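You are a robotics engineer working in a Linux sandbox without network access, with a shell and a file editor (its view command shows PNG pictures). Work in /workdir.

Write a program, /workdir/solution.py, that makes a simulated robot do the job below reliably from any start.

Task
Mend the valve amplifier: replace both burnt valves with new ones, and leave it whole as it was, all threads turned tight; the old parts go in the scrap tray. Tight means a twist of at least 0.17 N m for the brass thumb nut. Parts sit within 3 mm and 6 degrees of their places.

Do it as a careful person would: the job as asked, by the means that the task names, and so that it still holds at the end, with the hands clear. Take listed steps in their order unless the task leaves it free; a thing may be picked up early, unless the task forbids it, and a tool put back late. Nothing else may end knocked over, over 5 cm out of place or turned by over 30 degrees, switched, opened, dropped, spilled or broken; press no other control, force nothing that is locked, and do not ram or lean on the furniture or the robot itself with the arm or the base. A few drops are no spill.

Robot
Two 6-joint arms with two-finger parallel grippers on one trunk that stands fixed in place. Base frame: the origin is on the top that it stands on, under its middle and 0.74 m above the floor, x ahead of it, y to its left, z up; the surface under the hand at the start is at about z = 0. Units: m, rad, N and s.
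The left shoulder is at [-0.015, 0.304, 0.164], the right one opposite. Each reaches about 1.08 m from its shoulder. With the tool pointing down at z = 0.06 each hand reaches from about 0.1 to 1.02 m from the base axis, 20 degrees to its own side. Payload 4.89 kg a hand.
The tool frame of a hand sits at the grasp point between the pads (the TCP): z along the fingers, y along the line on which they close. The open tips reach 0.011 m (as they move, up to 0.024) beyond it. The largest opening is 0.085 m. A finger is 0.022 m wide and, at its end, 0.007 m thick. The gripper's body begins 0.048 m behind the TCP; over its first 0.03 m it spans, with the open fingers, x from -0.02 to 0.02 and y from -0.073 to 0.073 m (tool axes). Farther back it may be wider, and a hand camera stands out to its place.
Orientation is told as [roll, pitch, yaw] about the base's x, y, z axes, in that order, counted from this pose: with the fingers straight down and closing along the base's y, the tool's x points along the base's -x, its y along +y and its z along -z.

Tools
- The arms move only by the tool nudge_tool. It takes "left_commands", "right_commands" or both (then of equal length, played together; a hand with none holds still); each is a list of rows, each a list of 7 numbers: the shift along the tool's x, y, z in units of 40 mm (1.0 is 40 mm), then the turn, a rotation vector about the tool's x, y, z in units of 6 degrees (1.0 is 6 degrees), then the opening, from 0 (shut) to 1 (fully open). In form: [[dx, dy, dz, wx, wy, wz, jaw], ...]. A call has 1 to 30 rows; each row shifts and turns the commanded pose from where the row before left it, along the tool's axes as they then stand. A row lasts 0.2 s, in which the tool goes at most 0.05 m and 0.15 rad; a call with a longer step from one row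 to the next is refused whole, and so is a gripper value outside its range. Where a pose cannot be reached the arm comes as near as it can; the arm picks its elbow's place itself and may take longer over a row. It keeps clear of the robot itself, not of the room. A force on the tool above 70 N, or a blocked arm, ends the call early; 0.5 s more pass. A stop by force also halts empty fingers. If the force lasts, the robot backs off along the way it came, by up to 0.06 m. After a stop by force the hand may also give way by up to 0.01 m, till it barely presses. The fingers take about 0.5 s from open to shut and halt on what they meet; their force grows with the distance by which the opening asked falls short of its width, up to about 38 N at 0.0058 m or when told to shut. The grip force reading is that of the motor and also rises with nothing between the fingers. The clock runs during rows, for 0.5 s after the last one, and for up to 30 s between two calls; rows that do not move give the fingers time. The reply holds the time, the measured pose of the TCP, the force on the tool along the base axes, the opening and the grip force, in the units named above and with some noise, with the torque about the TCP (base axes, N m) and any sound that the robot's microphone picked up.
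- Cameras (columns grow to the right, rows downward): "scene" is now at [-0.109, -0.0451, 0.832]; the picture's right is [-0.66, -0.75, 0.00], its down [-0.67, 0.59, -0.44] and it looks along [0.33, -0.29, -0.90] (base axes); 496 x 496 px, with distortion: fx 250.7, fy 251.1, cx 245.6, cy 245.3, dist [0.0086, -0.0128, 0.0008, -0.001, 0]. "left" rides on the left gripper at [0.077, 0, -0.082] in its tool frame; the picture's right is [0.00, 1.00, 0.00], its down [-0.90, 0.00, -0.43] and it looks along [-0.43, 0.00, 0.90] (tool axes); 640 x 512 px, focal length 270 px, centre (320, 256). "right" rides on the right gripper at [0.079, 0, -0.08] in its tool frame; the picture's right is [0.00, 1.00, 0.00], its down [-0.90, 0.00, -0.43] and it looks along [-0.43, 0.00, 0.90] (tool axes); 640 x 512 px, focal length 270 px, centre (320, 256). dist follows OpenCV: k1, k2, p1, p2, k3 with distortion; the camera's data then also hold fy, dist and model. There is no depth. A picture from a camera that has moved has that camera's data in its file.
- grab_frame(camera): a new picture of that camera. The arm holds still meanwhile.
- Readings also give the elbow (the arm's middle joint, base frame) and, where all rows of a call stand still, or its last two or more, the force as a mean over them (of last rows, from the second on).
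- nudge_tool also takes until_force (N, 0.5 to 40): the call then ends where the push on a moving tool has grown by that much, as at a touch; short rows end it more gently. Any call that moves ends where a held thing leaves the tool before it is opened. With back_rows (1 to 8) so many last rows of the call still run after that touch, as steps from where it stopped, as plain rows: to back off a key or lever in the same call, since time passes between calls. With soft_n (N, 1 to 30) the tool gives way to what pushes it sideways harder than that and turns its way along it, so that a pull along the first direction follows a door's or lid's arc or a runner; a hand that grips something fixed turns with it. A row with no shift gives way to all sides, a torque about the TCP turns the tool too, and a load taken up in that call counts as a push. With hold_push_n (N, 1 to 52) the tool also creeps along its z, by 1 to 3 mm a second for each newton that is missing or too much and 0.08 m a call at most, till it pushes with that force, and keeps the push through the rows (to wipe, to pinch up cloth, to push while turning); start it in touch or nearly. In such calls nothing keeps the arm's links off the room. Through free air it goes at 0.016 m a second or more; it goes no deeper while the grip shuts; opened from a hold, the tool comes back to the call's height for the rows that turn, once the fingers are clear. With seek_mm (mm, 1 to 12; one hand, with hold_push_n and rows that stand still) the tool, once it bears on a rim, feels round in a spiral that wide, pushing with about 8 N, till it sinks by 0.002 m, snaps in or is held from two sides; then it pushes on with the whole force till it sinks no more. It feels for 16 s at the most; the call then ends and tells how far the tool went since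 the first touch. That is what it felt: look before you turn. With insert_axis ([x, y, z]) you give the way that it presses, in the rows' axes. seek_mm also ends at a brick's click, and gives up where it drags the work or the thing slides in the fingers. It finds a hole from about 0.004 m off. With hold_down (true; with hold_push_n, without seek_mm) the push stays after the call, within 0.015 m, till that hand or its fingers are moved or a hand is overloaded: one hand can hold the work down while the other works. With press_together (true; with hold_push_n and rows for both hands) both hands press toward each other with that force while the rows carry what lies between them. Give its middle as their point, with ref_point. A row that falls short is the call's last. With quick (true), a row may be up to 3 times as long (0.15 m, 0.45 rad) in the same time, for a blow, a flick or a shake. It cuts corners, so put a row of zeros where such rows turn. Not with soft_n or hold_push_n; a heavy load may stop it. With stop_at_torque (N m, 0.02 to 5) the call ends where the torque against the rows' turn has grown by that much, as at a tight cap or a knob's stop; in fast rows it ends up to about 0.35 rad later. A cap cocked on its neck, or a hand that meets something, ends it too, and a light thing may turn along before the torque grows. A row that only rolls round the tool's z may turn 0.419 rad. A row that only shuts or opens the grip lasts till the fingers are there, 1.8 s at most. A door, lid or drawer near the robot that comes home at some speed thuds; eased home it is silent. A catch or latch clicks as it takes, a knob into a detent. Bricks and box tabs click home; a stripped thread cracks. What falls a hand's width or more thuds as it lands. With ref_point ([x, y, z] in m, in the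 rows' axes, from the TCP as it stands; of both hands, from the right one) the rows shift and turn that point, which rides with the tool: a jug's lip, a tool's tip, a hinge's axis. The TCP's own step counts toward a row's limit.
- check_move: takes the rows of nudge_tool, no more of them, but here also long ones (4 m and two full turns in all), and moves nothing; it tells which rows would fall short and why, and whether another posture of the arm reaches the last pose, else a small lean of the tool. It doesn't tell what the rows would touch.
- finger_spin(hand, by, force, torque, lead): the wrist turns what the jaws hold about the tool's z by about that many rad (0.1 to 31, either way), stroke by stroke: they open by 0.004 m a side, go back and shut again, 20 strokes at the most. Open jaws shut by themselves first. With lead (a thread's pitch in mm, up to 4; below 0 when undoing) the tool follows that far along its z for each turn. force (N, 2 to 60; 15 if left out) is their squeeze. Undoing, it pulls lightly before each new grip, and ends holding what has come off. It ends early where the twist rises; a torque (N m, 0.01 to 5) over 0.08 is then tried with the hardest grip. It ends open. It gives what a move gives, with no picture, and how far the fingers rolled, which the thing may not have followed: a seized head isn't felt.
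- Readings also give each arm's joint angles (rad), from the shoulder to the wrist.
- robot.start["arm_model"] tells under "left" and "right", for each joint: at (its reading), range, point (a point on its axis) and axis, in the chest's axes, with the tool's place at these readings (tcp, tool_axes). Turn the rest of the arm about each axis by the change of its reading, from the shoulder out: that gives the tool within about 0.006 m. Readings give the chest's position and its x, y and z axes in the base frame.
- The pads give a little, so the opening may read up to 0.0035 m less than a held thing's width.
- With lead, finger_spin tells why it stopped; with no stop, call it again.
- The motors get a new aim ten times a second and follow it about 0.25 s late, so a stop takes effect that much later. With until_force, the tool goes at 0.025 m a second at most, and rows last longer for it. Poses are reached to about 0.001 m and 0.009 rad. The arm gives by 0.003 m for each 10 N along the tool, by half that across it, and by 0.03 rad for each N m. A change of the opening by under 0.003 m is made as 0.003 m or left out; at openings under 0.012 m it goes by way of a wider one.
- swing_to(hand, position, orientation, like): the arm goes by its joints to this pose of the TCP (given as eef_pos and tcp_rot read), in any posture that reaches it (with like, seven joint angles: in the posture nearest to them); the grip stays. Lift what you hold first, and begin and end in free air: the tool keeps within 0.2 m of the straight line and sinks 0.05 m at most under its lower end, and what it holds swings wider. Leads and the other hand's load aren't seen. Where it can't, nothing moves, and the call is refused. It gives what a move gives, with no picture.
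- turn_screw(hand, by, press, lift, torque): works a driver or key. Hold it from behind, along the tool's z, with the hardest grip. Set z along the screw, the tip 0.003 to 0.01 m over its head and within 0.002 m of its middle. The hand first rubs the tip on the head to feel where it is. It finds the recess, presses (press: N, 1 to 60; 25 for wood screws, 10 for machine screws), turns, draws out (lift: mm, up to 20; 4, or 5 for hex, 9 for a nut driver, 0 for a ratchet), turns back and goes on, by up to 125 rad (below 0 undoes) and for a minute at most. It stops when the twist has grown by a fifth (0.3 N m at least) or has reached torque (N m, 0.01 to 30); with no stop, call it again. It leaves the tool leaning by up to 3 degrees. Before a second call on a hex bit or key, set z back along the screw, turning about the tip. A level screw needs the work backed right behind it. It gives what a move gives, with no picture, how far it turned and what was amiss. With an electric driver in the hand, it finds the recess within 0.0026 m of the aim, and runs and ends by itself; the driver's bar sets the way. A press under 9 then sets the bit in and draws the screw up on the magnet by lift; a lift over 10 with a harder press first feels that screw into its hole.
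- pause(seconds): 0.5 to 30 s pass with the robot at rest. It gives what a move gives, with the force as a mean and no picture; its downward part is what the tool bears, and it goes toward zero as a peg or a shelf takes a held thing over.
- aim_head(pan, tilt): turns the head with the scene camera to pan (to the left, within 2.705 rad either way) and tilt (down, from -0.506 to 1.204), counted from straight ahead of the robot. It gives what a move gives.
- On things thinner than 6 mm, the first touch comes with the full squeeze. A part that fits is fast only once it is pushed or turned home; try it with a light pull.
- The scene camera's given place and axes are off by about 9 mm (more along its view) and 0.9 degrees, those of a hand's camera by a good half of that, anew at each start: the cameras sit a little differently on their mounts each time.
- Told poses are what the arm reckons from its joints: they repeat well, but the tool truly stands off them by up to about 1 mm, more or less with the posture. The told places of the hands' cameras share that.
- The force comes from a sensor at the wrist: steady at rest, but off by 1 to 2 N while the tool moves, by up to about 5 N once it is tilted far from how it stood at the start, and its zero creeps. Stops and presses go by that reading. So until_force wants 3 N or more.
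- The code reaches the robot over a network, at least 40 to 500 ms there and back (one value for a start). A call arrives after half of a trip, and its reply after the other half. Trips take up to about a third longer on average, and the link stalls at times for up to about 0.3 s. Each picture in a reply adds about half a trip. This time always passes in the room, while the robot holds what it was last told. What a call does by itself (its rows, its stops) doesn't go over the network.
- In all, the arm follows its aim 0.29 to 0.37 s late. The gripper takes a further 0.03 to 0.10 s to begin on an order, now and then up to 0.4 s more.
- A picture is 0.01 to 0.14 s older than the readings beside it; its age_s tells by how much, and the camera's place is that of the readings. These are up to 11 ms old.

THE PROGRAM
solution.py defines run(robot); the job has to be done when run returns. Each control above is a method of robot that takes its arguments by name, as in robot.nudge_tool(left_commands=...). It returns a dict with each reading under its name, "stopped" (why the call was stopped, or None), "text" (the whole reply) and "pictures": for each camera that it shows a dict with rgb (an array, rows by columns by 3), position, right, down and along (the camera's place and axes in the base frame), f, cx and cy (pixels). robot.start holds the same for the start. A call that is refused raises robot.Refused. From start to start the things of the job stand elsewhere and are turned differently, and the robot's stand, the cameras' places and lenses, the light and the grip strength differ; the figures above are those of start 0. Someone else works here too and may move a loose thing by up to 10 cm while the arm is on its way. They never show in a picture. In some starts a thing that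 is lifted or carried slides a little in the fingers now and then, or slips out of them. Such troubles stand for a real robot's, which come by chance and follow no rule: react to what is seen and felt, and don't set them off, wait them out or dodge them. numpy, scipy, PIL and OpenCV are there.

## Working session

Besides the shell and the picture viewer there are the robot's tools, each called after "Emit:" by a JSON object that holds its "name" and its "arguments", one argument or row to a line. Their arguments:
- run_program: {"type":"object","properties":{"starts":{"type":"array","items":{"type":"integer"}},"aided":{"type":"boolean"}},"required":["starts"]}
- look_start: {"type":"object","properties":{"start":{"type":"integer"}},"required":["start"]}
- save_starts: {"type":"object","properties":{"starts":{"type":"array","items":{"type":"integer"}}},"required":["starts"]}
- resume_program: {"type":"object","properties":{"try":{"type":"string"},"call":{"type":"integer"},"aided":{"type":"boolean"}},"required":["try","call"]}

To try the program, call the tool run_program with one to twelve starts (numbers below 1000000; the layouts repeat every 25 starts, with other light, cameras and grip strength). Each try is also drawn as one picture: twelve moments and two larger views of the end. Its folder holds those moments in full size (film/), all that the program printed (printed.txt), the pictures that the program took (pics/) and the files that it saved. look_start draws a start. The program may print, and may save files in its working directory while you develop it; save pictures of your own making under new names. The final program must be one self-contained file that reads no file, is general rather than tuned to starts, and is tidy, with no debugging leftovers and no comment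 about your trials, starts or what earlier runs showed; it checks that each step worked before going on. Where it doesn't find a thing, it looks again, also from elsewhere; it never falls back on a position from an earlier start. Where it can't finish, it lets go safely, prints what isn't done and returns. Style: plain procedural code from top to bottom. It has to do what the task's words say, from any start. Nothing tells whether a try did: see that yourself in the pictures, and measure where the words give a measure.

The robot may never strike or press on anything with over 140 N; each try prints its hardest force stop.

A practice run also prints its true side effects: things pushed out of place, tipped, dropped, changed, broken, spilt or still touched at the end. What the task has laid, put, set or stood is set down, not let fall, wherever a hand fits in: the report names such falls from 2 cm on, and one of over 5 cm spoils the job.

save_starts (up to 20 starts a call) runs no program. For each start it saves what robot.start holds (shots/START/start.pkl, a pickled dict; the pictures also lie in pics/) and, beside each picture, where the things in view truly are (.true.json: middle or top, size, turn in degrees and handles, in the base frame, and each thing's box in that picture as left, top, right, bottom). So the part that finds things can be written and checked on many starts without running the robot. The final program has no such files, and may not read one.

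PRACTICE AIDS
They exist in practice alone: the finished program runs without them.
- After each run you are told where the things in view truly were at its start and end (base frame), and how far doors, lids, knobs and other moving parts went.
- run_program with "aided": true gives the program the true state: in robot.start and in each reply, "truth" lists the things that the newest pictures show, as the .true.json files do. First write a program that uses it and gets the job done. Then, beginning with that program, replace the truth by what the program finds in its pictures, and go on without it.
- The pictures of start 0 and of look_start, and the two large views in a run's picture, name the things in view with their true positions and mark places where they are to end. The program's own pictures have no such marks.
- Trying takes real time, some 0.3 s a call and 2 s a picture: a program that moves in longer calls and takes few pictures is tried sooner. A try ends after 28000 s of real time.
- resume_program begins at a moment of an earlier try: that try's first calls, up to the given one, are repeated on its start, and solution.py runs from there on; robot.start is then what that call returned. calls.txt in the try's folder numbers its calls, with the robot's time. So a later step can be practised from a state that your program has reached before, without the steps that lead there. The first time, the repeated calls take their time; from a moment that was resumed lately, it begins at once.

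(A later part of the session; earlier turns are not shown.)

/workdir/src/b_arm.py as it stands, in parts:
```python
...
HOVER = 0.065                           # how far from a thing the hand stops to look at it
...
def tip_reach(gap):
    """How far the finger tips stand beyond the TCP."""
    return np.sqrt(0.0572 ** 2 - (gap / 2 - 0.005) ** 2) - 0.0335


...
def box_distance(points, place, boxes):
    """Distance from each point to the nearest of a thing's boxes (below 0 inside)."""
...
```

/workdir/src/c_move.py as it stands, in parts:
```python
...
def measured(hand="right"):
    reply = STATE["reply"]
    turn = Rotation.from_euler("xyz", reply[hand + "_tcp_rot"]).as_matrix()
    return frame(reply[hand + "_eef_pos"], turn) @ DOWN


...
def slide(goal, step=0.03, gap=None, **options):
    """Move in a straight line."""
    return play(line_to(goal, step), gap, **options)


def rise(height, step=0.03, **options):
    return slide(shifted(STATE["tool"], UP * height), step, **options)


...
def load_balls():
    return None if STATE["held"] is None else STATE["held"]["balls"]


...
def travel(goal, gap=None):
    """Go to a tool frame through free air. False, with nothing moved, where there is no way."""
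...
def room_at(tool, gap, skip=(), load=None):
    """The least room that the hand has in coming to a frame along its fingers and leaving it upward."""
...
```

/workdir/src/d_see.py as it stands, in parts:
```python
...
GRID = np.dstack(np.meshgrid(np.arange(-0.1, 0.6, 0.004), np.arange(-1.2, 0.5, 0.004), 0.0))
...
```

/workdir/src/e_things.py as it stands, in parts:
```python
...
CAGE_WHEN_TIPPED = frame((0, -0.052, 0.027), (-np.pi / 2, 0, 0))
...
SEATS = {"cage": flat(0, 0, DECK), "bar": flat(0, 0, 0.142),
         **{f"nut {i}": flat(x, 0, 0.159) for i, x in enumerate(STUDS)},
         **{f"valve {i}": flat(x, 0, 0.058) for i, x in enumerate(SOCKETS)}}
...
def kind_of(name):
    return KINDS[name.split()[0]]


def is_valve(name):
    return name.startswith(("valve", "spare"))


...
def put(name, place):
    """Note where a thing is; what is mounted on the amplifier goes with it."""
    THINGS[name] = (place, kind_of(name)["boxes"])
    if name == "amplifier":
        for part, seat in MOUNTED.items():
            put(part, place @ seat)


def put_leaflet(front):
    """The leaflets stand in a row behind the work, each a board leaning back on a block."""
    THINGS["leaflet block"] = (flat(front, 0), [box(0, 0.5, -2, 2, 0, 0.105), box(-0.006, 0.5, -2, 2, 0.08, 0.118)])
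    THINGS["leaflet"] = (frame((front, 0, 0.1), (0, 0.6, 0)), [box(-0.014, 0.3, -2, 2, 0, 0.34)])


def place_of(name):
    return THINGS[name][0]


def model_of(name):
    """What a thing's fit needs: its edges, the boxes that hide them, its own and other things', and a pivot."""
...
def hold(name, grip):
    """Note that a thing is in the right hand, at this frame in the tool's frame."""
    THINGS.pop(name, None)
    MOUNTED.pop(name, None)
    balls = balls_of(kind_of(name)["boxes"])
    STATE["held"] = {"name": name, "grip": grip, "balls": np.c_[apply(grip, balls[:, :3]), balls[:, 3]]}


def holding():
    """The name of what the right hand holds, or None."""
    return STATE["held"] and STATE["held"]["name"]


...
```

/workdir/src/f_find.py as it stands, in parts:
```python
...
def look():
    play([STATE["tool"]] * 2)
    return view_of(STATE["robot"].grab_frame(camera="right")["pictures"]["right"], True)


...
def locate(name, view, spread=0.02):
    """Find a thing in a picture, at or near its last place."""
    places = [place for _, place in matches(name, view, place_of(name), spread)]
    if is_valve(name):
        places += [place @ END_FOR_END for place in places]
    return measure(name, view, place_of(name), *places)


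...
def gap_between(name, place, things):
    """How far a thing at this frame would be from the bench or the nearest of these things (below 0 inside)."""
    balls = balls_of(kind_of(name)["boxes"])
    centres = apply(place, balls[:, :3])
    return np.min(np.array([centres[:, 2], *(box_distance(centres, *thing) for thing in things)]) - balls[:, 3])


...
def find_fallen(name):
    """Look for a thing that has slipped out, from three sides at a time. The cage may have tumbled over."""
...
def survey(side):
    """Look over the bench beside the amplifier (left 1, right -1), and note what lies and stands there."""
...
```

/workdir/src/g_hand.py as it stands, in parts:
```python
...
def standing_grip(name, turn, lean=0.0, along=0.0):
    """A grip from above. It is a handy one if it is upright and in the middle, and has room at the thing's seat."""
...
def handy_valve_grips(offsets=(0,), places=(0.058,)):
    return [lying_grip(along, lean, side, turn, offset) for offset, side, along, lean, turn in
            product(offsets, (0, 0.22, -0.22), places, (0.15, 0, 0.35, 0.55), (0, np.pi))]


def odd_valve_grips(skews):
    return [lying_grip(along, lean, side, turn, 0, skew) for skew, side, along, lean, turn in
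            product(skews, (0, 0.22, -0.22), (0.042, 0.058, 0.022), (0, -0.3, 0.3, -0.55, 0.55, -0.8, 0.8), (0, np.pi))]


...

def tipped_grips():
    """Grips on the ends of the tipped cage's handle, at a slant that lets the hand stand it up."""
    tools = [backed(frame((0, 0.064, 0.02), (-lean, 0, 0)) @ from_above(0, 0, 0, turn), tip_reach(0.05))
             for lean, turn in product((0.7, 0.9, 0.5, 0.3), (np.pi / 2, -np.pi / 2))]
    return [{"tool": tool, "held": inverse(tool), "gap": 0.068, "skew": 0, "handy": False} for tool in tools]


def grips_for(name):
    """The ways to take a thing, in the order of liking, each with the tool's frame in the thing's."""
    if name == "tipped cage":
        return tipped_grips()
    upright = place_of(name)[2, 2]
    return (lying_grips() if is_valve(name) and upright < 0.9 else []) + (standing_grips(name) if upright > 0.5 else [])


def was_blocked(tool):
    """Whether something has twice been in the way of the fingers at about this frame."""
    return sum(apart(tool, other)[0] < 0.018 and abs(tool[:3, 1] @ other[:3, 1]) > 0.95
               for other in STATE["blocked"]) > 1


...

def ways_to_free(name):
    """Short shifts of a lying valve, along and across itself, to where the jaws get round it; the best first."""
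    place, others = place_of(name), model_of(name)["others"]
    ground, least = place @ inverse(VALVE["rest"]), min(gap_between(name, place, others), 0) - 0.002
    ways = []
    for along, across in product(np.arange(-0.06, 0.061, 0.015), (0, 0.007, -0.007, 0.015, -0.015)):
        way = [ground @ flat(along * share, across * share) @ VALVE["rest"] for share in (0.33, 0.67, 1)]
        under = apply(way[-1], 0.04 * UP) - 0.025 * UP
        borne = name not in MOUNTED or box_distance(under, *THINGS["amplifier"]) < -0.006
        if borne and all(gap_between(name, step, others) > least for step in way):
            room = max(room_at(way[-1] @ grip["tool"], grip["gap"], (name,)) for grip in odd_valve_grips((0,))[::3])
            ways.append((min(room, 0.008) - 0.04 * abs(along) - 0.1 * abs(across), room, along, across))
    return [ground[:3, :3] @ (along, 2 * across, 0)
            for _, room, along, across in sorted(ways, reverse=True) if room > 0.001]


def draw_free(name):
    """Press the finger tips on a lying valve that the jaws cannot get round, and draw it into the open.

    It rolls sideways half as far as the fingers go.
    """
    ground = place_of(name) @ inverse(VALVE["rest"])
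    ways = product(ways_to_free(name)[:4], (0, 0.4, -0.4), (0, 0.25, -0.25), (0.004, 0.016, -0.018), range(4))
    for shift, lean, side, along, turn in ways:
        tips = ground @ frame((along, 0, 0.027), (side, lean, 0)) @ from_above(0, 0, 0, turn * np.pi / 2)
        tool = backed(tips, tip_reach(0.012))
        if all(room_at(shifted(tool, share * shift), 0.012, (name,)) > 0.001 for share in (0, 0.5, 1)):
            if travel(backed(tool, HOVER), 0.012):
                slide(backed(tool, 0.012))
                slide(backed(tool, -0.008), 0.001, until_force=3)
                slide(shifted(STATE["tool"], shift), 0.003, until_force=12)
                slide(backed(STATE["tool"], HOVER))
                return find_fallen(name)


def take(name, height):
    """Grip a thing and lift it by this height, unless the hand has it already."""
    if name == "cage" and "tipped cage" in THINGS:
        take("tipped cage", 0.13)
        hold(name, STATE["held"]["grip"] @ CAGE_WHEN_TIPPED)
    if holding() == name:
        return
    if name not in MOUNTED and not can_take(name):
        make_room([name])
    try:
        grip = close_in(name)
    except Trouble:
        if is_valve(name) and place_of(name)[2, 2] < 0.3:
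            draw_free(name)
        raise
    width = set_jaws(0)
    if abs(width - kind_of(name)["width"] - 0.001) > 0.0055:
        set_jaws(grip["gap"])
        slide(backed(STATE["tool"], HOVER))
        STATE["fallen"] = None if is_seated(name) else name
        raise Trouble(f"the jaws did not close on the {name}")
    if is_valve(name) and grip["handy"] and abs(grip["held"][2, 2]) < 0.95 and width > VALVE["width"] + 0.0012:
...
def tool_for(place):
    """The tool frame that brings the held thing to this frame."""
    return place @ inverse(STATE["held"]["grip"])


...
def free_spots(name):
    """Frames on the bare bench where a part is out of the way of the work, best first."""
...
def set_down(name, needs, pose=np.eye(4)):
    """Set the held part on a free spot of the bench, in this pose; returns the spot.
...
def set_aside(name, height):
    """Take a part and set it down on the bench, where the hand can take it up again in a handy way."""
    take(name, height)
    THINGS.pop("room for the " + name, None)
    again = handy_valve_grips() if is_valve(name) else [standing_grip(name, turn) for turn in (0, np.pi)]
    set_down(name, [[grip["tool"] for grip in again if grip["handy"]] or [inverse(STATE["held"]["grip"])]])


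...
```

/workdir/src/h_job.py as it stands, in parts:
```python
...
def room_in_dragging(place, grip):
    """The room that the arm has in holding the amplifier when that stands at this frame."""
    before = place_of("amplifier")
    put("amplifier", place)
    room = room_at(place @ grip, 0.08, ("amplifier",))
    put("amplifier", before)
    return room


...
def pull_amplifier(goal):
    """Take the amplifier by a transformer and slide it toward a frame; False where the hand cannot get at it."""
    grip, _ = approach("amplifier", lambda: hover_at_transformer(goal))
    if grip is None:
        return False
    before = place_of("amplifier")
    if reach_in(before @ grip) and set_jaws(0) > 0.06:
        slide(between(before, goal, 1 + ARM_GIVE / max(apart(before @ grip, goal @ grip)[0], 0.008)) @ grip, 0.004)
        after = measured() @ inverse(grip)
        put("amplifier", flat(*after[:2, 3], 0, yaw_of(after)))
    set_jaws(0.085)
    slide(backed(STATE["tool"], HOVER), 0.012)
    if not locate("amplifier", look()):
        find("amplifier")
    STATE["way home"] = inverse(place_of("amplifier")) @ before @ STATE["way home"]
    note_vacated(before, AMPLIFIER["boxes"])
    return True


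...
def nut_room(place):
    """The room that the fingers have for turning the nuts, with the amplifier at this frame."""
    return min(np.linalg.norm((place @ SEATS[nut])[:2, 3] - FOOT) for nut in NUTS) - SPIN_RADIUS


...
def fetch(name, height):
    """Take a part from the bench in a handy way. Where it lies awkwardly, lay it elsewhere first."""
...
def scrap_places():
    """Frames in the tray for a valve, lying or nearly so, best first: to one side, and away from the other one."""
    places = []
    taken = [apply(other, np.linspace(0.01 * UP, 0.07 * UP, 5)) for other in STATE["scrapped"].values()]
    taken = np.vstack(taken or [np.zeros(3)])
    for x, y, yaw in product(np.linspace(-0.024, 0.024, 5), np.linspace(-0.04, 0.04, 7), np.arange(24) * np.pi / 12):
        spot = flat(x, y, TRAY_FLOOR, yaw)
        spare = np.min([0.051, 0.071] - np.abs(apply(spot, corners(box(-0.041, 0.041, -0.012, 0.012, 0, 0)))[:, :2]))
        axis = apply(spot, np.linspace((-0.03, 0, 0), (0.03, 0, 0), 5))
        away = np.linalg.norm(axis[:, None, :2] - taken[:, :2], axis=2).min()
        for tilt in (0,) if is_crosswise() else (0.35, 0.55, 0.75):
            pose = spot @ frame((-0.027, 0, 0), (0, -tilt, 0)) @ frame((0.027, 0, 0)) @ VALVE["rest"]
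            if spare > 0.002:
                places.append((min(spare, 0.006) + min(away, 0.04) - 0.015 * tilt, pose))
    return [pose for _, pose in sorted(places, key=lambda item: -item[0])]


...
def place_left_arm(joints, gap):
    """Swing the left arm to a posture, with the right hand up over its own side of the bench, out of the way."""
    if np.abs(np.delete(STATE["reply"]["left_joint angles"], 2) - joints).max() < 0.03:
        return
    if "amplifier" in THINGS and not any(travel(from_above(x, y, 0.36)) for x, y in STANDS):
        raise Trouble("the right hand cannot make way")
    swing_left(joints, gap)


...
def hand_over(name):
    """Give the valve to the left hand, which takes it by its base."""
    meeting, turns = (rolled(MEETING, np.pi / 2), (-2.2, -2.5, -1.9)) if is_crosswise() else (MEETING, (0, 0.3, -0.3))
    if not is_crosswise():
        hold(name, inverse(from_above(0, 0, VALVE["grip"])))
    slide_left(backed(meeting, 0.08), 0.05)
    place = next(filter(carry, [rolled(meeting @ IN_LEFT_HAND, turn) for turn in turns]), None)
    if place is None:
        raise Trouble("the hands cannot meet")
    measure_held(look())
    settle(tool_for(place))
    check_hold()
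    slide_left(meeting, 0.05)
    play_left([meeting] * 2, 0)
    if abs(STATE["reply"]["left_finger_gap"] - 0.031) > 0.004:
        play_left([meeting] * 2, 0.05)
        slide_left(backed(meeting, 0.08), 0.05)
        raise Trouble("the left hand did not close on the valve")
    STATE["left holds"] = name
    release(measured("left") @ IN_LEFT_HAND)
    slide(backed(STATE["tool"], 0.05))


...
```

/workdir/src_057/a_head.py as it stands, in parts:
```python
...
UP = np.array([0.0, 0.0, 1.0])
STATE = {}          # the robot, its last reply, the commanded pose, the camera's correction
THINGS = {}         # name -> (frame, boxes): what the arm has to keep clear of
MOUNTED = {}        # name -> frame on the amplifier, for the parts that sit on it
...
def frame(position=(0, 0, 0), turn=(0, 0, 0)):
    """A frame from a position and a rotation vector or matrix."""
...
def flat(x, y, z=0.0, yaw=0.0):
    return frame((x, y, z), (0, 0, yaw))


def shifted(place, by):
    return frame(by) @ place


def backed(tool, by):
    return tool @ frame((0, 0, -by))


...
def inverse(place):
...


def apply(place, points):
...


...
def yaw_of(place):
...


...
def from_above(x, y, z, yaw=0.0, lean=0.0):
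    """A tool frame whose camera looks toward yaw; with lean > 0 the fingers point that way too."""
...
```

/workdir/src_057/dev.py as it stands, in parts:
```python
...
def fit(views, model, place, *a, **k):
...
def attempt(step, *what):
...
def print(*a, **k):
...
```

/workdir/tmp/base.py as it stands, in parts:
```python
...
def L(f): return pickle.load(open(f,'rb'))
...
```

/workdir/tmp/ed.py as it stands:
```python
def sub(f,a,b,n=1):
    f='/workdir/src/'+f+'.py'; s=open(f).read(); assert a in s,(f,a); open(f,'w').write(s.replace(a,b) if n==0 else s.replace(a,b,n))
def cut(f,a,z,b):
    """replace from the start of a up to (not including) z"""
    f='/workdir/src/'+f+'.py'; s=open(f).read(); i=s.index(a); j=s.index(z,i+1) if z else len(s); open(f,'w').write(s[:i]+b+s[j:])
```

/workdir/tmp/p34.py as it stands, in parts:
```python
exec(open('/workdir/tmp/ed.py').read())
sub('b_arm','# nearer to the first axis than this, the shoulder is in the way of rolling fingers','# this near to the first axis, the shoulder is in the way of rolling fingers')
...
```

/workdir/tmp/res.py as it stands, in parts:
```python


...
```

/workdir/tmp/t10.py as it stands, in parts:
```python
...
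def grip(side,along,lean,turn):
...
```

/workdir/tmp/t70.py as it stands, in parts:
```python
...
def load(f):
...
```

View /workdir/runs/059_start204/film.png

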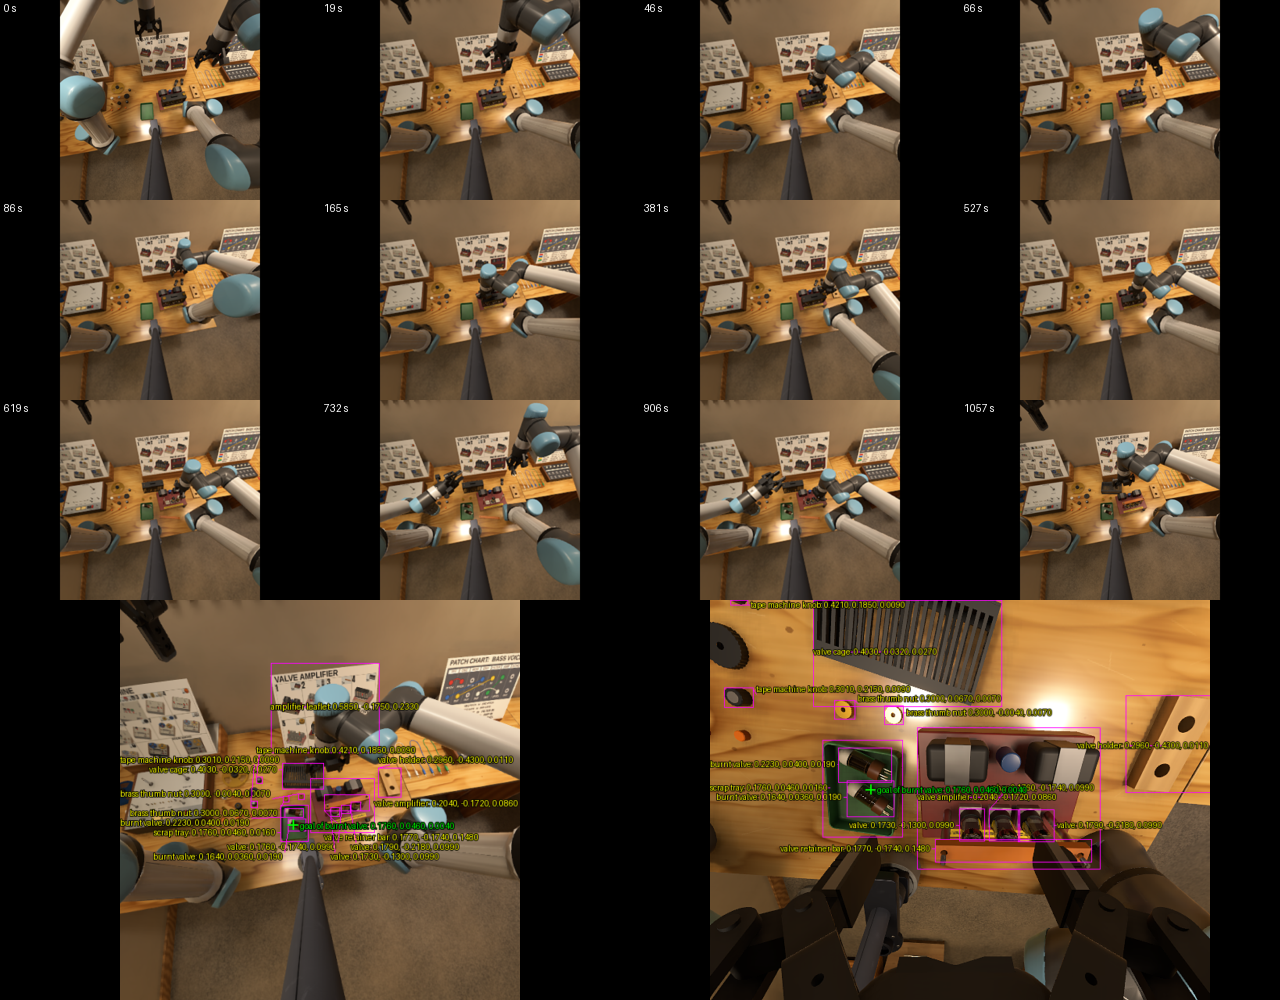

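```bash
cd /workdir && cp -r src src_059 && grep -n '^==' runs/058_start81/log.txt | head -14; ls runs/058_start81/a*.pkl | tr '\n' ' '
cat > tmp/p35.py <<'EOF'
exec(open('/workdir/tmp/ed.py').read())
cut('g_hand','def tipped_grips():','def grips_for','''def tipped_grips():
    """Grips on the ends of the tipped cage's handle. A handy one is at a slant that lets the hand stand it up."""
    grips = []
    for lean, turn in product((0.7, 0.9, 0.4, 0.15, 0), (np.pi / 2, -np.pi / 2)):
        tips = frame((0, 0.064 if lean else 0.066, 0.02), (-lean, 0, 0)) @ from_above(0, 0, 0, turn)
        tool = backed(tips, tip_reach(0.05))
        grips.append({"tool": tool, "held": inverse(tool), "gap": 0.068, "skew": 0, "handy": lean > 0.5})
    return grips


''')
cut('g_hand','def ways_to_free(name):','def take(name','''def ways_to_free(name):
    """Short shifts of the fingers on a lying thing that bring it to where the jaws get round it; the best first.

    A valve rolls sideways, half as far as the fingers go.
    """
    place, rest, others = place_of(name), kind_of(name)["rest"], model_of(name)["others"]
    ground, least = place @ inverse(rest), min(gap_between(name, place, others), 0) - 0.002
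    steps = np.arange(-0.06, 0.061, 0.015)
    grips, sideways, gear = (odd_valve_grips((0,))[::3], steps[::2] / 4, 2) if is_valve(name) else (tipped_grips(), steps, 1)
    ways = []
    for along, across in product(steps, sideways):
        way = [ground @ flat(along * share, across * share) @ rest for share in (0.33, 0.67, 1)]
        under = apply(way[-1], 0.04 * UP) - 0.025 * UP
        borne = name not in MOUNTED or box_distance(under, *THINGS["amplifier"]) < -0.006
        if borne and all(gap_between(name, step, others) > least for step in way):
            room = max(room_at(way[-1] @ grip["tool"], grip["gap"], (name,)) for grip in grips)
            ways.append((min(room, 0.008) - 0.04 * abs(along) - 0.05 * gear * abs(across), room, along, across))
    return [ground[:3, :3] @ (along, gear * across, 0)
            for _, room, along, across in sorted(ways, reverse=True) if room > 0.001]


def draw_free(name):
    """Press the finger tips on a lying valve or cage that the jaws cannot get round, and draw it into the open."""
    ground = place_of(name) @ inverse(kind_of(name)["rest"])
    top, gap, push = (0.027, 0.012, 3) if is_valve(name) else (0.054, 0.06, 8)
    ways = product(ways_to_free(name)[:4], (0, 0.4, -0.4), (0, 0.25, -0.25), (0.004, 0.016, -0.018), range(4))
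    for shift, lean, side, along, turn in ways:
        tips = ground @ frame((along, 0, top), (side, lean, 0)) @ from_above(0, 0, 0, turn * np.pi / 2)
        tool = backed(tips, tip_reach(gap))
        if all(room_at(shifted(tool, share * shift), gap, (name,)) > 0.001 for share in (0, 0.5, 1)):
            if travel(backed(tool, HOVER), gap):
                slide(backed(tool, 0.012))
                slide(backed(tool, -0.008), 0.001, until_force=push)
                slide(shifted(STATE["tool"], shift), 0.003, until_force=4 * push)
                slide(backed(STATE["tool"], HOVER))
                return find_fallen(name)


''')
sub('g_hand','''    if name == "cage" and "tipped cage" in THINGS:
        take("tipped cage", 0.13)
''','''    if name == "cage" and "tipped cage" in (*THINGS, holding()):
        fetch("tipped cage", 0.13)
''')
sub('g_hand','''        if is_valve(name) and place_of(name)[2, 2] < 0.3:
''','''        if name == "tipped cage" or is_valve(name) and place_of(name)[2, 2] < 0.3:
''')
sub('g_hand','''    THINGS.pop("room for the " + name, None)
    again = handy_valve_grips() if is_valve(name) else [standing_grip(name, turn) for turn in (0, np.pi)]
    set_down(name, [[grip["tool"] for grip in again if grip["handy"]] or [inverse(STATE["held"]["grip"])]])
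''','''    THINGS.pop("room for the " + name.split()[-1], None)
    set_down(name, [[grip["tool"] for grip in handy_grips(name)] or [inverse(STATE["held"]["grip"])]])
''')
sub('g_hand','def was_blocked(tool):','''def handy_grips(name):
    """The ways to take a part from the bench from which the job can go on."""
    if is_valve(name):
        return handy_valve_grips()
    grips = tipped_grips() if name == "tipped cage" else [standing_grip(name, turn) for turn in (0, np.pi)]
    return [grip for grip in grips if grip["handy"]]


def was_blocked(tool):''')
sub('h_job','''    put("amplifier", place)
    xs, ys =''','''    put("amplifier", place)
    if not any(needs) and nut_room(place) > -0.002:
        return False
    xs, ys =''')
EOF
python3 tmp/p35.py; awk 'length>120 {print FILENAME":"FNR": "$0}' src/[a-h]_*.py
```

```text
1:== take_working_posture ('left',) cpu 0
2:== take_working_posture ('right',) cpu 0
3:== fold_left_arm () cpu 0
5:== find_amplifier () cpu 0
33:== find_tray () cpu 2
56:== clear_way_to_spares () cpu 6
88:== undo_nut ('nut 0',) cpu 20
110:== undo_nut ('nut 1',) cpu 21
131:== set_aside ('cage', 0.13) cpu 23
152:== set_aside ('bar', 0.05) cpu 27
172:== find_missing_spares () cpu 28
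173:== burnt_valves () cpu 28
180:== scrap ('valve 0',) cpu 29
209:== scrap ('valve 2',) cpu 31
runs/058_start81/a000.pkl runs/058_start81/a001.pkl runs/058_start81/a034.pkl runs/058_start81/a042.pkl runs/058_start81/a058.pkl runs/058_start81/a077.pkl runs/058_start81/a095.pkl runs/058_start81/a112.pkl runs/058_start81/a129.pkl runs/058_start81/a133.pkl runs/058_start81/a152.pkl runs/058_start81/a172.pkl runs/058_start81/a221.pkl runs/058_start81/a291.pkl runs/058_start81/a294.pkl runs/058_start81/a316.pkl runs/058_start81/a345.pkl runs/058_start81/a383.pkl src/g_hand.py:158:     grips, sideways, gear = (odd_valve_grips((0,))[::3], steps[::2] / 4, 2) if is_valve(name) else (tipped_grips(), steps, 1)
```

```bash
cd /workdir && python3 - <<'EOF'
exec(open('/workdir/tmp/ed.py').read())
sub('g_hand','''    grips, sideways, gear = (odd_valve_grips((0,))[::3], steps[::2] / 4, 2) if is_valve(name) else (tipped_grips(), steps, 1)
''','''    grips = odd_valve_grips((0,))[::3] if is_valve(name) else tipped_grips()
    sideways, gear = (steps[::2] / 4, 2) if is_valve(name) else (steps, 1)
''')
sub('g_hand','''@ CAGE_WHEN_TIPPED)
''','''@ CAGE_WHEN_TIPPED)
        STATE["handy"] = False
''')
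EOF
cat > tmp/res_spec.py <<'EOF'
PKL='/workdir/runs/058_start81/a316.pkl'
INJ={'valve':0,'spare':0,'cage':0}
def go():
    for n in list(THINGS):
        if n not in ('trunk','neck','leaflet','leaflet block','left arm','left hand'): del THINGS[n]
    MOUNTED.clear(); MOUNTED.update({k:v for k,v in SEATS.items() if k.startswith(('bar','valve'))})
    STATE.update({'tool':measured(),'gap':.085,'fix':np.eye(4),'held':None,'fallen':None,'vacated':False,'clutter':np.ones(GRID.shape[:2],np.float32),'scrapped':{},'way home':np.eye(4),'blocked':[]})
    put('amplifier',flat(.1765,-.174,0,np.radians(-86))); put('tray',flat(.176,.046,0,np.radians(-95+90))); put('holder',flat(.296,-.43,0,0))
    put('nut 0',flat(.3,-.004)); put('nut 1',flat(.3,.067)); put('tipped cage',flat(.393,-.03,0,np.radians(79-180)))
    vs=[]
    for yaw in (0,1.5,-1.5,2.6):
        if travel(from_above(.23,-.17,.3,yaw)): vs.append(look())
    p,s=fit(vs,model_of('amplifier'),place_of('amplifier'),(.005,.005,0,0,0,.03),reaches=(10,8,6,4,3,2,2),calibrate=True); put('amplifier',p); print('cal',s,p[:2,3])
    survey(1); survey(-1); print(locate('tray',look()), np.degrees(yaw_of(place_of('tray'))), THINGS['leaflet'][0][0,3])
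    find_fallen('tipped cage')
    attempt(refit,'cage',0.13,0.0165)
EOF
./build.sh src/dev.py tmp/inj2.py tmp/res.py; python3 - <<'EOF'
import pickle,numpy as np
d=pickle.load(open('/workdir/runs/058_start81/a316.pkl','rb'))
for n in ('tray','holder','amplifier'):
    if n in d['THINGS']: p=d['THINGS'][n][0]; print(n,p[:2,3],np.degrees(np.arctan2(p[1,0],p[0,0])))
print(list(d['THINGS']), d['THINGS']['leaflet'][0][0,3])
EOF
```

```text
2377 solution.py
tray [0.27534382 0.04083838] -76.44610135796474
holder [ 0.29673829 -0.48004937] -89.93136487015109
amplifier [ 0.18827796 -0.19052695] -96.6955027844162
['trunk', 'neck', 'leaflet block', 'leaflet', 'left arm', 'left hand', 'amplifier', 'valve 1', 'tray', 'holder', 'nut 0', 'nut 1', 'cage', 'spare 0', 'spare 1', 'bar'] 0.4916000000000001
```

```bash
cd /workdir && sed -i 's/np.radians(-95+90)/np.radians(-95)/; s/flat(.296,-.43,0,0)/flat(.296,-.43,0,-1.571)/' tmp/res_spec.py && grep -c 'radians(-95)' tmp/res_spec.py
```

```text
1
```

Emit:
{"name": "resume_program", "arguments": {
  "try": "059_start204",
  "call": 382,
  "aided": true
}}

```text
start 204: the program ran to its end; ended at 1520 s after 186 calls; force stops 0; side effects: none; picture: runs/060_start204/film.png
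truly, at the start (base frame, m): valve amplifier middle [0.235, -0.183, 0.086], turned -87.0 degrees; valve cage middle [0.208, -0.184, 0.117], turned -87.0 degrees; valve middle [0.42, -0.34, 0.015], turned -109.0 degrees; valve middle [0.418, -0.277, 0.015], turned -127.0 degrees; brass thumb nut middle [0.204, -0.106, 0.165], turned -87.0 degrees; brass thumb nut middle [0.211, -0.262, 0.165], turned -87.0 degrees; scrap tray top [0.176, 0.046, 0.004], turned -95.0 degrees; amplifier leaflet middle [0.585, -0.175, 0.233], turned -90.0 degrees
truly, at the end (base frame, m): valve amplifier middle [0.204, -0.172, 0.086], turned -86.0 degrees; valve retainer bar middle [0.177, -0.174, 0.148], turned -86.0 degrees; valve cage middle [0.403, -0.032, 0.027], turned 79.0 degrees; valve middle [0.179, -0.218, 0.099], turned -86.0 degrees; valve middle [0.176, -0.174, 0.099], turned -86.0 degrees; valve middle [0.173, -0.13, 0.099], turned -86.0 degrees; brass thumb nut middle [0.3, -0.004, 0.007], turned -179.0 degrees; brass thumb nut middle [0.3, 0.067, 0.007], turned 61.0 degrees; burnt valve middle [0.223, 0.04, 0.019], turned -18.0 degrees; burnt valve middle [0.164, 0.036, 0.019], turned -29.0 degrees; scrap tray top [0.176, 0.046, 0.004], turned -95.0 degrees; amplifier leaflet middle [0.585, -0.175, 0.233], turned -90.0 degrees; tape machine knob middle [0.421, 0.185, 0.009], turned -90.0 degrees; scrap tray middle [0.176, 0.046, 0.016], turned -95.0 degrees; reel platter middle [0.361, 0.215, 0.006], turned -90.0 degrees; tape machine knob middle [0.301, 0.215, 0.009], turned -90.0 degrees
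cal 0.9759229534510433 [ 0.1746 -0.1726]
True -95.74123168405612 0.4880000000000001
  v12 cage true ([0.403, -0.032, 0.027], 79.0, 90) est [ 0.4024 -0.0322  0.027 ] True
  v15 cage true ([0.403, -0.032, 0.027], 79.0, 90) est [ 0.4024 -0.032   0.027 ] True
refit: the hand cannot get at the tipped cage
  v18 cage true ([0.403, -0.032, 0.027], 79.0, 90) est [ 0.4023 -0.0321  0.027 ] True
refit: the hand cannot get at the tipped cage
  v21 cage true ([0.403, -0.032, 0.027], 79.0, 90) est [ 0.4025 -0.0321  0.027 ] True
refit: the hand cannot get at the tipped cage
  v24 cage true ([0.403, -0.032, 0.027], 79.0, 90) est [ 0.4024 -0.032   0.027 ] True
refit: the hand cannot get at the tipped cage
  v27 cage true ([0.403, -0.032, 0.027], 79.0, 90) est [ 0.4022 -0.0321  0.027 ] True
refit: the hand cannot get at the tipped cage
  v30 cage true ([0.403, -0.032, 0.027], 79.0, 90) est [ 0.4022 -0.0321  0.027 ] True
refit: the hand cannot get at the tipped cage
  v33 cage true ([0.403, -0.032, 0.027], 79.0, 90) est [ 0.4022 -0.032   0.027 ] True
refit: the hand cannot get at the tipped cage
EXC <run_path>.Trouble: refit failed again and again
```

```bash
cd /workdir && grep 'draw_free' runs/060_start204/log.txt | grep -v '^     ' | grep -v find_fallen | sed -e 's/go\/refit\/fetch\/take\/fetch\/take\///' | cut -c1-230 | head -12
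```

```text
49 draw_free/travel nudge_ 30  t=1157.8 r p=[0.3913, -0.0312, 0.1459] rpy=[-0.002, -0.004, -1.272] F=[0.7, 0.4, 0.6] gap=0.0604  
50 draw_free/travel nudge_ 5  t=1159.5 r p=[0.3916, -0.0345, 0.1373] rpy=[0.002, 0.002, -1.779] F=[1.2, 0.4, 0.4] gap=0.0604  
51 draw_free/slide nudge_ 2  t=1160.7 r p=[0.3919, -0.0341, 0.0839] rpy=[0.0, 0.002, -1.779] F=[1.0, 0.4, 0.5] gap=0.0604  
52 draw_free/slide nudge_ 20 {'until_force': 8} t=1164.6 r p=[0.3923, -0.0342, 0.0724] rpy=[0.0, 0.002, -1.777] F=[0.5, 0.1, 2.0] gap=0.0604 stopped in row 16 (right hand): the force on the tool changed by as much as was asked; th
53 draw_free/slide nudge_ 10 {'until_force': 32} t=1167.4 r p=[0.3628, -0.0284, 0.0728] rpy=[0.002, 0.002, -1.778] F=[1.2, 0.5, -0.1] gap=0.0604  
54 draw_free/slide nudge_ 3  t=1168.8 r p=[0.3622, -0.0281, 0.1373] rpy=[0.002, 0.002, -1.778] F=[0.7, 0.3, -0.3] gap=0.0604  
69 draw_free/travel nudge_ 30  t=1212.7 r p=[0.3926, -0.0303, 0.1519] rpy=[0.0, -0.004, -1.263] F=[0.9, 0.8, 0.3] gap=0.0604  
70 draw_free/travel nudge_ 5  t=1214.4 r p=[0.3919, -0.0344, 0.1371] rpy=[-0.005, 0.0, -1.778] F=[0.8, 0.2, 0.2] gap=0.0604  
71 draw_free/slide nudge_ 2  t=1215.6 r p=[0.392, -0.0341, 0.0835] rpy=[-0.007, -0.002, -1.777] F=[0.9, 0.4, 0.3] gap=0.0604  
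72 draw_free/slide nudge_ 20 {'until_force': 8} t=1219.6 r p=[0.3917, -0.0338, 0.0725] rpy=[0.002, 0.0, -1.777] F=[1.6, 0.2, 1.8] gap=0.0604 stopped in row 17 (right hand): the force on the tool changed by as much as was asked; th
73 draw_free/slide nudge_ 10 {'until_force': 32} t=1222.4 r p=[0.3626, -0.0275, 0.0723] rpy=[0.004, -0.002, -1.777] F=[1.4, 0.0, -0.1] gap=0.0604  
74 draw_free/slide nudge_ 3  t=1223.8 r p=[0.3621, -0.0282, 0.137] rpy=[0.004, -0.002, -1.777] F=[0.9, 0.3, -0.5] gap=0.0604  
```

```bash
cd /workdir && python3 - <<'EOF'
exec(open('/workdir/tmp/ed.py').read())
sub('g_hand','top, gap, push = (0.027, 0.012, 3) if is_valve(name) else (0.054, 0.06, 8)','top, gap, press = (0.027, 0.012, 0.0) if is_valve(name) else (0.054, 0.06, 0.003)')
sub('g_hand','''0.001, until_force=push)
                slide(shifted(STATE["tool"], shift), 0.003, until_force=4 * push)
''','''0.001, until_force=3)
                rise(-press)
                slide(shifted(STATE["tool"], shift), 0.003, until_force=12)
''')
EOF
sed -i "s/    attempt(refit,'cage',0.13,0.0165)/    globals()['MARGINS']=MARGINS[:3]; attempt(refit,'cage',0.13,0.0165)/" tmp/res_spec.py; ./build.sh src/dev.py tmp/inj2.py tmp/res.py
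```

```text
2378 solution.py
```

Emit:
{"name": "resume_program", "arguments": {
  "try": "059_start204",
  "call": 382,
  "aided": true
}}

```text
start 204: the program ran to its end; ended at 1276 s after 98 calls; force stops 0; side effects: amp cage is still touched; picture: runs/061_start204/film.png
truly, at the start (base frame, m): valve amplifier middle [0.235, -0.183, 0.086], turned -87.0 degrees; valve cage middle [0.208, -0.184, 0.117], turned -87.0 degrees; valve middle [0.42, -0.34, 0.015], turned -109.0 degrees; valve middle [0.418, -0.277, 0.015], turned -127.0 degrees; brass thumb nut middle [0.204, -0.106, 0.165], turned -87.0 degrees; brass thumb nut middle [0.211, -0.262, 0.165], turned -87.0 degrees; scrap tray top [0.176, 0.046, 0.004], turned -95.0 degrees; amplifier leaflet middle [0.585, -0.175, 0.233], turned -90.0 degrees
truly, at the end (base frame, m): valve amplifier middle [0.204, -0.172, 0.086], turned -86.0 degrees; valve retainer bar middle [0.177, -0.174, 0.148], turned -86.0 degrees; valve cage middle [0.389, -0.028, 0.158], turned 79.0 degrees; valve middle [0.179, -0.218, 0.099], turned -86.0 degrees; valve middle [0.176, -0.174, 0.099], turned -86.0 degrees; valve middle [0.173, -0.13, 0.099], turned -86.0 degrees; brass thumb nut middle [0.3, -0.004, 0.007], turned -179.0 degrees; brass thumb nut middle [0.3, 0.067, 0.007], turned 61.0 degrees; burnt valve middle [0.223, 0.04, 0.019], turned -18.0 degrees; burnt valve middle [0.164, 0.036, 0.019], turned -29.0 degrees; scrap tray top [0.176, 0.046, 0.004], turned -95.0 degrees; amplifier leaflet middle [0.585, -0.175, 0.233], turned -90.0 degrees; tape machine knob middle [0.421, 0.185, 0.009], turned -90.0 degrees; reel platter middle [0.361, 0.215, 0.006], turned -90.0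 degrees; scrap tray middle [0.176, 0.046, 0.016], turned -95.0 degrees; tape machine knob middle [0.301, 0.215, 0.009], turned -90.0 degrees
cal 0.9698412698412698 [ 0.1747 -0.1727]
True -95.95271567772026 0.4874000000000001
  v12 cage true ([0.403, -0.032, 0.027], 79.0, 90) est [ 0.4024 -0.0322  0.027 ] True
  v15 cage true ([0.392, -0.029, 0.027], 78.0, 90) est [ 0.3913 -0.0295  0.027 ] True
refit: the hand cannot get at the tipped cage
  v18 cage true ([0.389, -0.028, 0.027], 78.0, 90) est [ 0.3879 -0.0286  0.027 ] True
refit: the hand cannot get at the tipped cage
refit: there is no room to set the tipped cage down
EXC <run_path>.Trouble: refit failed again and again
```

```bash
cd /workdir && grep -E 'draw_free|close_in|take' runs/061_start204/log.txt | grep -v '^     ' | grep -v -E 'find_fallen|/look' | sed -e 's/go\/refit\/fetch\/take\/fetch\/take\///' | cut -c1-190 | head -24; ls runs/061_start204/*.pkl | tail -32 | xargs -n1 basename | tr '\n' ' '
```

```text
49 draw_free/travel nudge_ 30  t=1157.2 r p=[0.3909, -0.0312, 0.146] rpy=[-0.003, -0.002, -1.274] F=[0.7, 0.4, 0.5] gap=0.0604  
50 draw_free/travel nudge_ 5  t=1159.0 r p=[0.3917, -0.0347, 0.1369] rpy=[-0.003, 0.003, -1.775] F=[0.6, 0.4, 0.3] gap=0.0604  
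51 draw_free/slide nudge_ 2  t=1160.2 r p=[0.3919, -0.0338, 0.0836] rpy=[-0.004, 0.002, -1.773] F=[0.6, 0.3, 0.4] gap=0.0604  
52 draw_free/slide nudge_ 20 {'until_force': 3} t=1163.6 r p=[0.392, -0.0341, 0.0726] rpy=[-0.003, 0.002, -1.782] F=[0.8, 0.3, 0.8] gap=0.0604 stopped in row 13 (right hand): the force on th
53 draw_free/rise/slide nudge_ 1  t=1164.6 r p=[0.392, -0.0341, 0.0723] rpy=[-0.002, 0.002, -1.782] F=[-0.7, -1.0, 8.4] gap=0.0608  
54 draw_free/slide nudge_ 10 {'until_force': 12} t=1167.4 r p=[0.3687, -0.0285, 0.0731] rpy=[0.0, 0.0, -1.784] F=[-1.4, 0.3, 7.0] gap=0.058 stopped in row 10 (right hand): the force on the t
55 draw_free/slide nudge_ 3  t=1168.8 r p=[0.3681, -0.0289, 0.1347] rpy=[0.0, 0.002, -1.784] F=[0.6, 0.4, 0.1] gap=0.0604  
70 draw_free/travel nudge_ 30  t=1211.8 r p=[0.3826, -0.0274, 0.1522] rpy=[-0.002, 0.005, -1.244] F=[0.8, 0.6, 0.4] gap=0.0604  
71 draw_free/travel nudge_ 5  t=1213.6 r p=[0.3804, -0.0312, 0.1368] rpy=[0.0, -0.002, -1.784] F=[0.6, 0.5, 0.1] gap=0.0604  
72 draw_free/slide nudge_ 2  t=1214.8 r p=[0.3805, -0.031, 0.0842] rpy=[0.0, -0.002, -1.782] F=[1.0, 0.6, 0.4] gap=0.0604  
73 draw_free/slide nudge_ 21 {'until_force': 3} t=1218.2 r p=[0.3809, -0.0306, 0.0725] rpy=[0.0, -0.002, -1.782] F=[0.8, 0.5, 1.0] gap=0.0604 stopped in row 14 (right hand): the force on the
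74 draw_free/rise/slide nudge_ 1  t=1219.2 r p=[0.3809, -0.0306, 0.0721] rpy=[-0.004, 0.0, -1.78] F=[-0.4, -1.1, 7.5] gap=0.0608  
75 draw_free/slide nudge_ 5 {'until_force': 12} t=1220.9 r p=[0.373, -0.029, 0.0727] rpy=[0.002, 0.0, -1.779] F=[-0.4, -0.5, 7.2] gap=0.0576 stopped in row 5 (right hand): the force on the t
76 draw_free/slide nudge_ 3  t=1222.6 r p=[0.3733, -0.0298, 0.1348] rpy=[0.0, 0.0, -1.78] F=[1.0, 0.7, -0.4] gap=0.0604  
91 close_in/approach/hover_at/travel nudge_ 21  t=1262.7 r p=[0.4427, -0.04, 0.105] rpy=[0.004, 0.003, -0.215] F=[0.5, 0.5, 0.0] gap=0.0684  
94 close_in/reach_in/slide nudge_ 1  t=1265.6 r p=[0.4428, -0.039, 0.0999] rpy=[-0.005, 0.002, -0.204] F=[0.9, 0.3, -0.2] gap=0.0684  
95 close_in/reach_in/slide nudge_ 12 {'until_force': 6} t=1268.8 r p=[0.443, -0.0387, 0.0398] rpy=[-0.005, 0.002, -0.204] F=[0.9, 0.2, 0.0] gap=0.0684  
96 set_jaws nudge_ 1  t=1270.5 r p=[0.4431, -0.0386, 0.04] rpy=[0.0, -0.002, -0.204] F=[0.8, 1.0, -0.6] gap=0.05  
97 rise/slide nudge_ 7  t=1272.7 r p=[0.4433, -0.0395, 0.0604] rpy=[0.0, -0.004, -0.204] F=[0.6, 0.4, -2.3] gap=0.05  
98 rise/slide nudge_ 10  t=1275.5 r p=[0.4429, -0.0398, 0.1707] rpy=[0.0, -0.004, -0.204] F=[0.8, 0.4, -2.3] gap=0.05  
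s029.pkl s033.pkl s035.pkl s039.pkl s043.pkl s047.pkl s059.pkl s063.pkl s067.pkl s080.pkl s084.pkl s088.pkl s093.pkl v001_right.pkl v002_right.pkl v003_right.pkl v004_right.pkl v005_right.pkl v006_right.pkl v007_right.pkl v008_right.pkl v009_right.pkl v010_right.pkl v011_right.pkl v012_right.pkl v013_right.pkl v014_right.pkl v015_right.pkl v016_right.pkl v017_right.pkl v018_right.pkl v019_right.pkl 
```

```bash
cd /workdir && cat > tmp/t91.py <<'EOF'
exec(open('/workdir/tmp/base.py').read())
def load(f):
    d=L(f); THINGS.clear(); THINGS.update(d['THINGS']); MOUNTED.clear(); MOUNTED.update(d['MOUNTED']); STATE.update(d['STATE']); STATE.update(d['maps'])
    for n in ('cage','tipped cage','room for the cage'): THINGS.pop(n,None)
    MOUNTED.pop('cage',None)
fs=['runs/061_start204/s093.pkl']
for r in sorted(glob.glob('runs/058*')+glob.glob('runs/047*')+glob.glob('runs/051*')):
    A=sorted(glob.glob(r+'/a*.pkl'))
    for f in A[::-1]:
        d=L(f)
        if 'cage' in d['THINGS'] and 'cage' not in d['MOUNTED']: fs.append(f); break
for f in fs:
    load(f); out=[]
    G=tipped_grips(); S=free_spots('cage'); S2=free_spots('tipped cage')
    S=S[::len(S)//120+1]; S2=S2[::len(S2)//120+1]
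    for g in G:
        hold('cage',g['held']@CAGE_WHEN_TIPPED)
        out.append(sum(room_at(tool_for(s),.045,load=load_balls())>.005 for s in S))
    STATE['held']=None
    lay=[sum(room_at(s@g['tool'],.068)>.005 for s in S2) for g in G]
    print(f[5:16],len(S),'stand',out,len(S2),'lay',lay,flush=True)
EOF
time python3 tmp/t91.py
```

```text
061_start20 120 stand [np.int64(2), np.int64(4), np.int64(16), np.int64(22), np.int64(0), np.int64(0), np.int64(0), np.int64(0), np.int64(0), np.int64(0)] 110 lay [np.int64(1), np.int64(0), np.int64(0), np.int64(0), np.int64(14), np.int64(9), np.int64(24), np.int64(20), np.int64(41), np.int64(47)]
047_start55 120 stand [np.int64(13), np.int64(16), np.int64(21), np.int64(23), np.int64(6), np.int64(4), np.int64(0), np.int64(3), 0, np.int64(2)] 112 lay [np.int64(11), np.int64(5), np.int64(9), np.int64(0), np.int64(20), np.int64(11), np.int64(17), np.int64(13), np.int64(4), np.int64(3)]
047_start60 118 stand [np.int64(21), np.int64(28), np.int64(37), np.int64(44), np.int64(8), np.int64(14), np.int64(1), np.int64(5), np.int64(0), np.int64(2)] 119 lay [np.int64(34), np.int64(9), np.int64(19), np.int64(0), np.int64(53), np.int64(47), np.int64(71), np.int64(60), np.int64(92), np.int64(70)]
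047_start62 117 stand [np.int64(22), np.int64(25), np.int64(35), np.int64(43), np.int64(1), np.int64(0), np.int64(0), np.int64(0), np.int64(0), np.int64(0)] 88 lay [np.int64(12), np.int64(4), np.int64(4), np.int64(0), np.int64(44), np.int64(36), np.int64(65), np.int64(41), np.int64(74), np.int64(48)]
047_start64 117 stand [np.int64(18), np.int64(35), np.int64(38), np.int64(50), np.int64(3), np.int64(8), np.int64(0), np.int64(7), 0, np.int64(6)] 89 lay [np.int64(27), np.int64(6), np.int64(11), np.int64(0), np.int64(39), np.int64(29), np.int64(47), np.int64(37), np.int64(60), np.int64(58)]
051_start40 120 stand [np.int64(25), np.int64(30), np.int64(31), np.int64(36), np.int64(13), np.int64(19), np.int64(0), np.int64(2), np.int64(0), np.int64(1)] 111 lay [np.int64(30), np.int64(0), np.int64(10), np.int64(0), np.int64(44), np.int64(42), np.int64(47), np.int64(47), np.int64(55), np.int64(47)]
051_start41 119 stand [np.int64(5), np.int64(10), np.int64(18), np.int64(28), np.int64(0), np.int64(0), np.int64(0), np.int64(1), 0, np.int64(0)] 58 lay [np.int64(7), np.int64(3), np.int64(4), np.int64(0), np.int64(9), np.int64(8), np.int64(13), np.int64(12), np.int64(0), np.int64(0)]
051_start43 117 stand [np.int64(13), np.int64(13), np.int64(15), np.int64(14), np.int64(7), np.int64(9), np.int64(0), np.int64(1), np.int64(0), np.int64(0)] 102 lay [np.int64(20), np.int64(3), np.int64(8), np.int64(0), np.int64(32), np.int64(29), np.int64(35), np.int64(37), np.int64(39), np.int64(39)]
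051_start46 117 stand [np.int64(4), np.int64(4), np.int64(15), np.int64(14), np.int64(0), np.int64(0), np.int64(0), np.int64(0), np.int64(0), np.int64(0)] 91 lay [np.int64(6), np.int64(3), np.int64(0), np.int64(0), np.int64(33), np.int64(33), np.int64(16), np.int64(36), np.int64(7), np.int64(36)]
058_start76 116 stand [np.int64(1), np.int64(6), np.int64(17), np.int64(31), np.int64(0), np.int64(0), np.int64(0), np.int64(0), 0, np.int64(0)] 97 lay [np.int64(1), np.int64(1), np.int64(1), np.int64(0), np.int64(1), np.int64(1), np.int64(11), np.int64(9), np.int64(36), np.int64(44)]
058_start81 114 stand [np.int64(6), np.int64(6), np.int64(9), np.int64(12), np.int64(0), np.int64(0), np.int64(0), np.int64(0), np.int64(0), np.int64(0)] 111 lay [np.int64(16), np.int64(2), np.int64(5), np.int64(0), np.int64(24), np.int64(26), np.int64(20), np.int64(30), np.int64(23), np.int64(39)]
058_start83 119 stand [np.int64(7), np.int64(9), np.int64(21), np.int64(23), np.int64(1), np.int64(2), np.int64(0), np.int64(1), np.int64(0), np.int64(0)] 108 lay [np.int64(22), np.int64(2), np.int64(10), np.int64(0), np.int64(40), np.int64(31), np.int64(47), np.int64(46), np.int64(60), np.int64(58)]
058_start94 117 stand [np.int64(38), np.int64(58), np.int64(60), np.int64(79), np.int64(11), np.int64(25), np.int64(0), np.int64(7), 0, np.int64(3)] 118 lay [np.int64(50), np.int64(9), np.int64(30), np.int64(0), np.int64(66), np.int64(53), np.int64(93), np.int64(72), np.int64(104), np.int64(82)]
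058_start95 112 stand [np.int64(22), np.int64(24), np.int64(28), np.int64(29), np.int64(12), np.int64(16), np.int64(0), np.int64(6), np.int64(0), np.int64(0)] 112 lay [np.int64(29), np.int64(1), np.int64(10), np.int64(0), np.int64(36), np.int64(34), np.int64(40), np.int64(36), np.int64(53), np.int64(40)]
real	3m0.395s
user	2m58.185s
sys	0m2.353s
```

```bash
cd /workdir && cat > tmp/t92.py <<'EOF'
exec(open('/workdir/tmp/t91.py').read().split("fs=[")[0])
load('runs/061_start204/s093.pkl')
G=tipped_grips(); S=free_spots('tipped cage'); print(len(S))
for s in S[::3]:
    r=[room_at(s@g['tool'],.045) for g in G[:2]]
    if max(r)>0.002:
        rr=[]
        for g in G[8:]:
            hold('tipped cage',g['held']); rr.append(room_at(tool_for(s),.045,load=load_balls()))
        print(s[:2,3],round(np.degrees(yaw_of(s))),np.round(r,3),np.round(rr,3))
im=np.uint8(np.clip(np.dstack([STATE['unsure'],STATE['clutter'],STATE['clutter']])*4000,0,255)); im=cv2.resize(im.transpose(1,0,2)[::-1,::-1][:, :330],None,fx=3,fy=3,interpolation=0); cv2.imwrite('tmp/a.png',im)
EOF
time python3 tmp/t92.py | head -40
```

```text
110
[0.15   0.2183] -90 [ 0.003 -0.002] [-0.009 -0.009]
real	0m1.292s
user	0m1.131s
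sys	0m0.270s
```

```bash
cd /workdir && sed -i "s/^G=tipped_grips(); S=/note_vacated(*L('runs\/061_start204\/s093.pkl')['THINGS']['tipped cage']); G=tipped_grips(); S=/; s/S\[::3\]/S/" tmp/t92.py && time python3 tmp/t92.py | head -40
```

```text
136
[0.15   0.2183] -90 [ 0.003 -0.002] [-0.009 -0.009]
real	0m1.643s
user	0m1.645s
sys	0m0.214s
```

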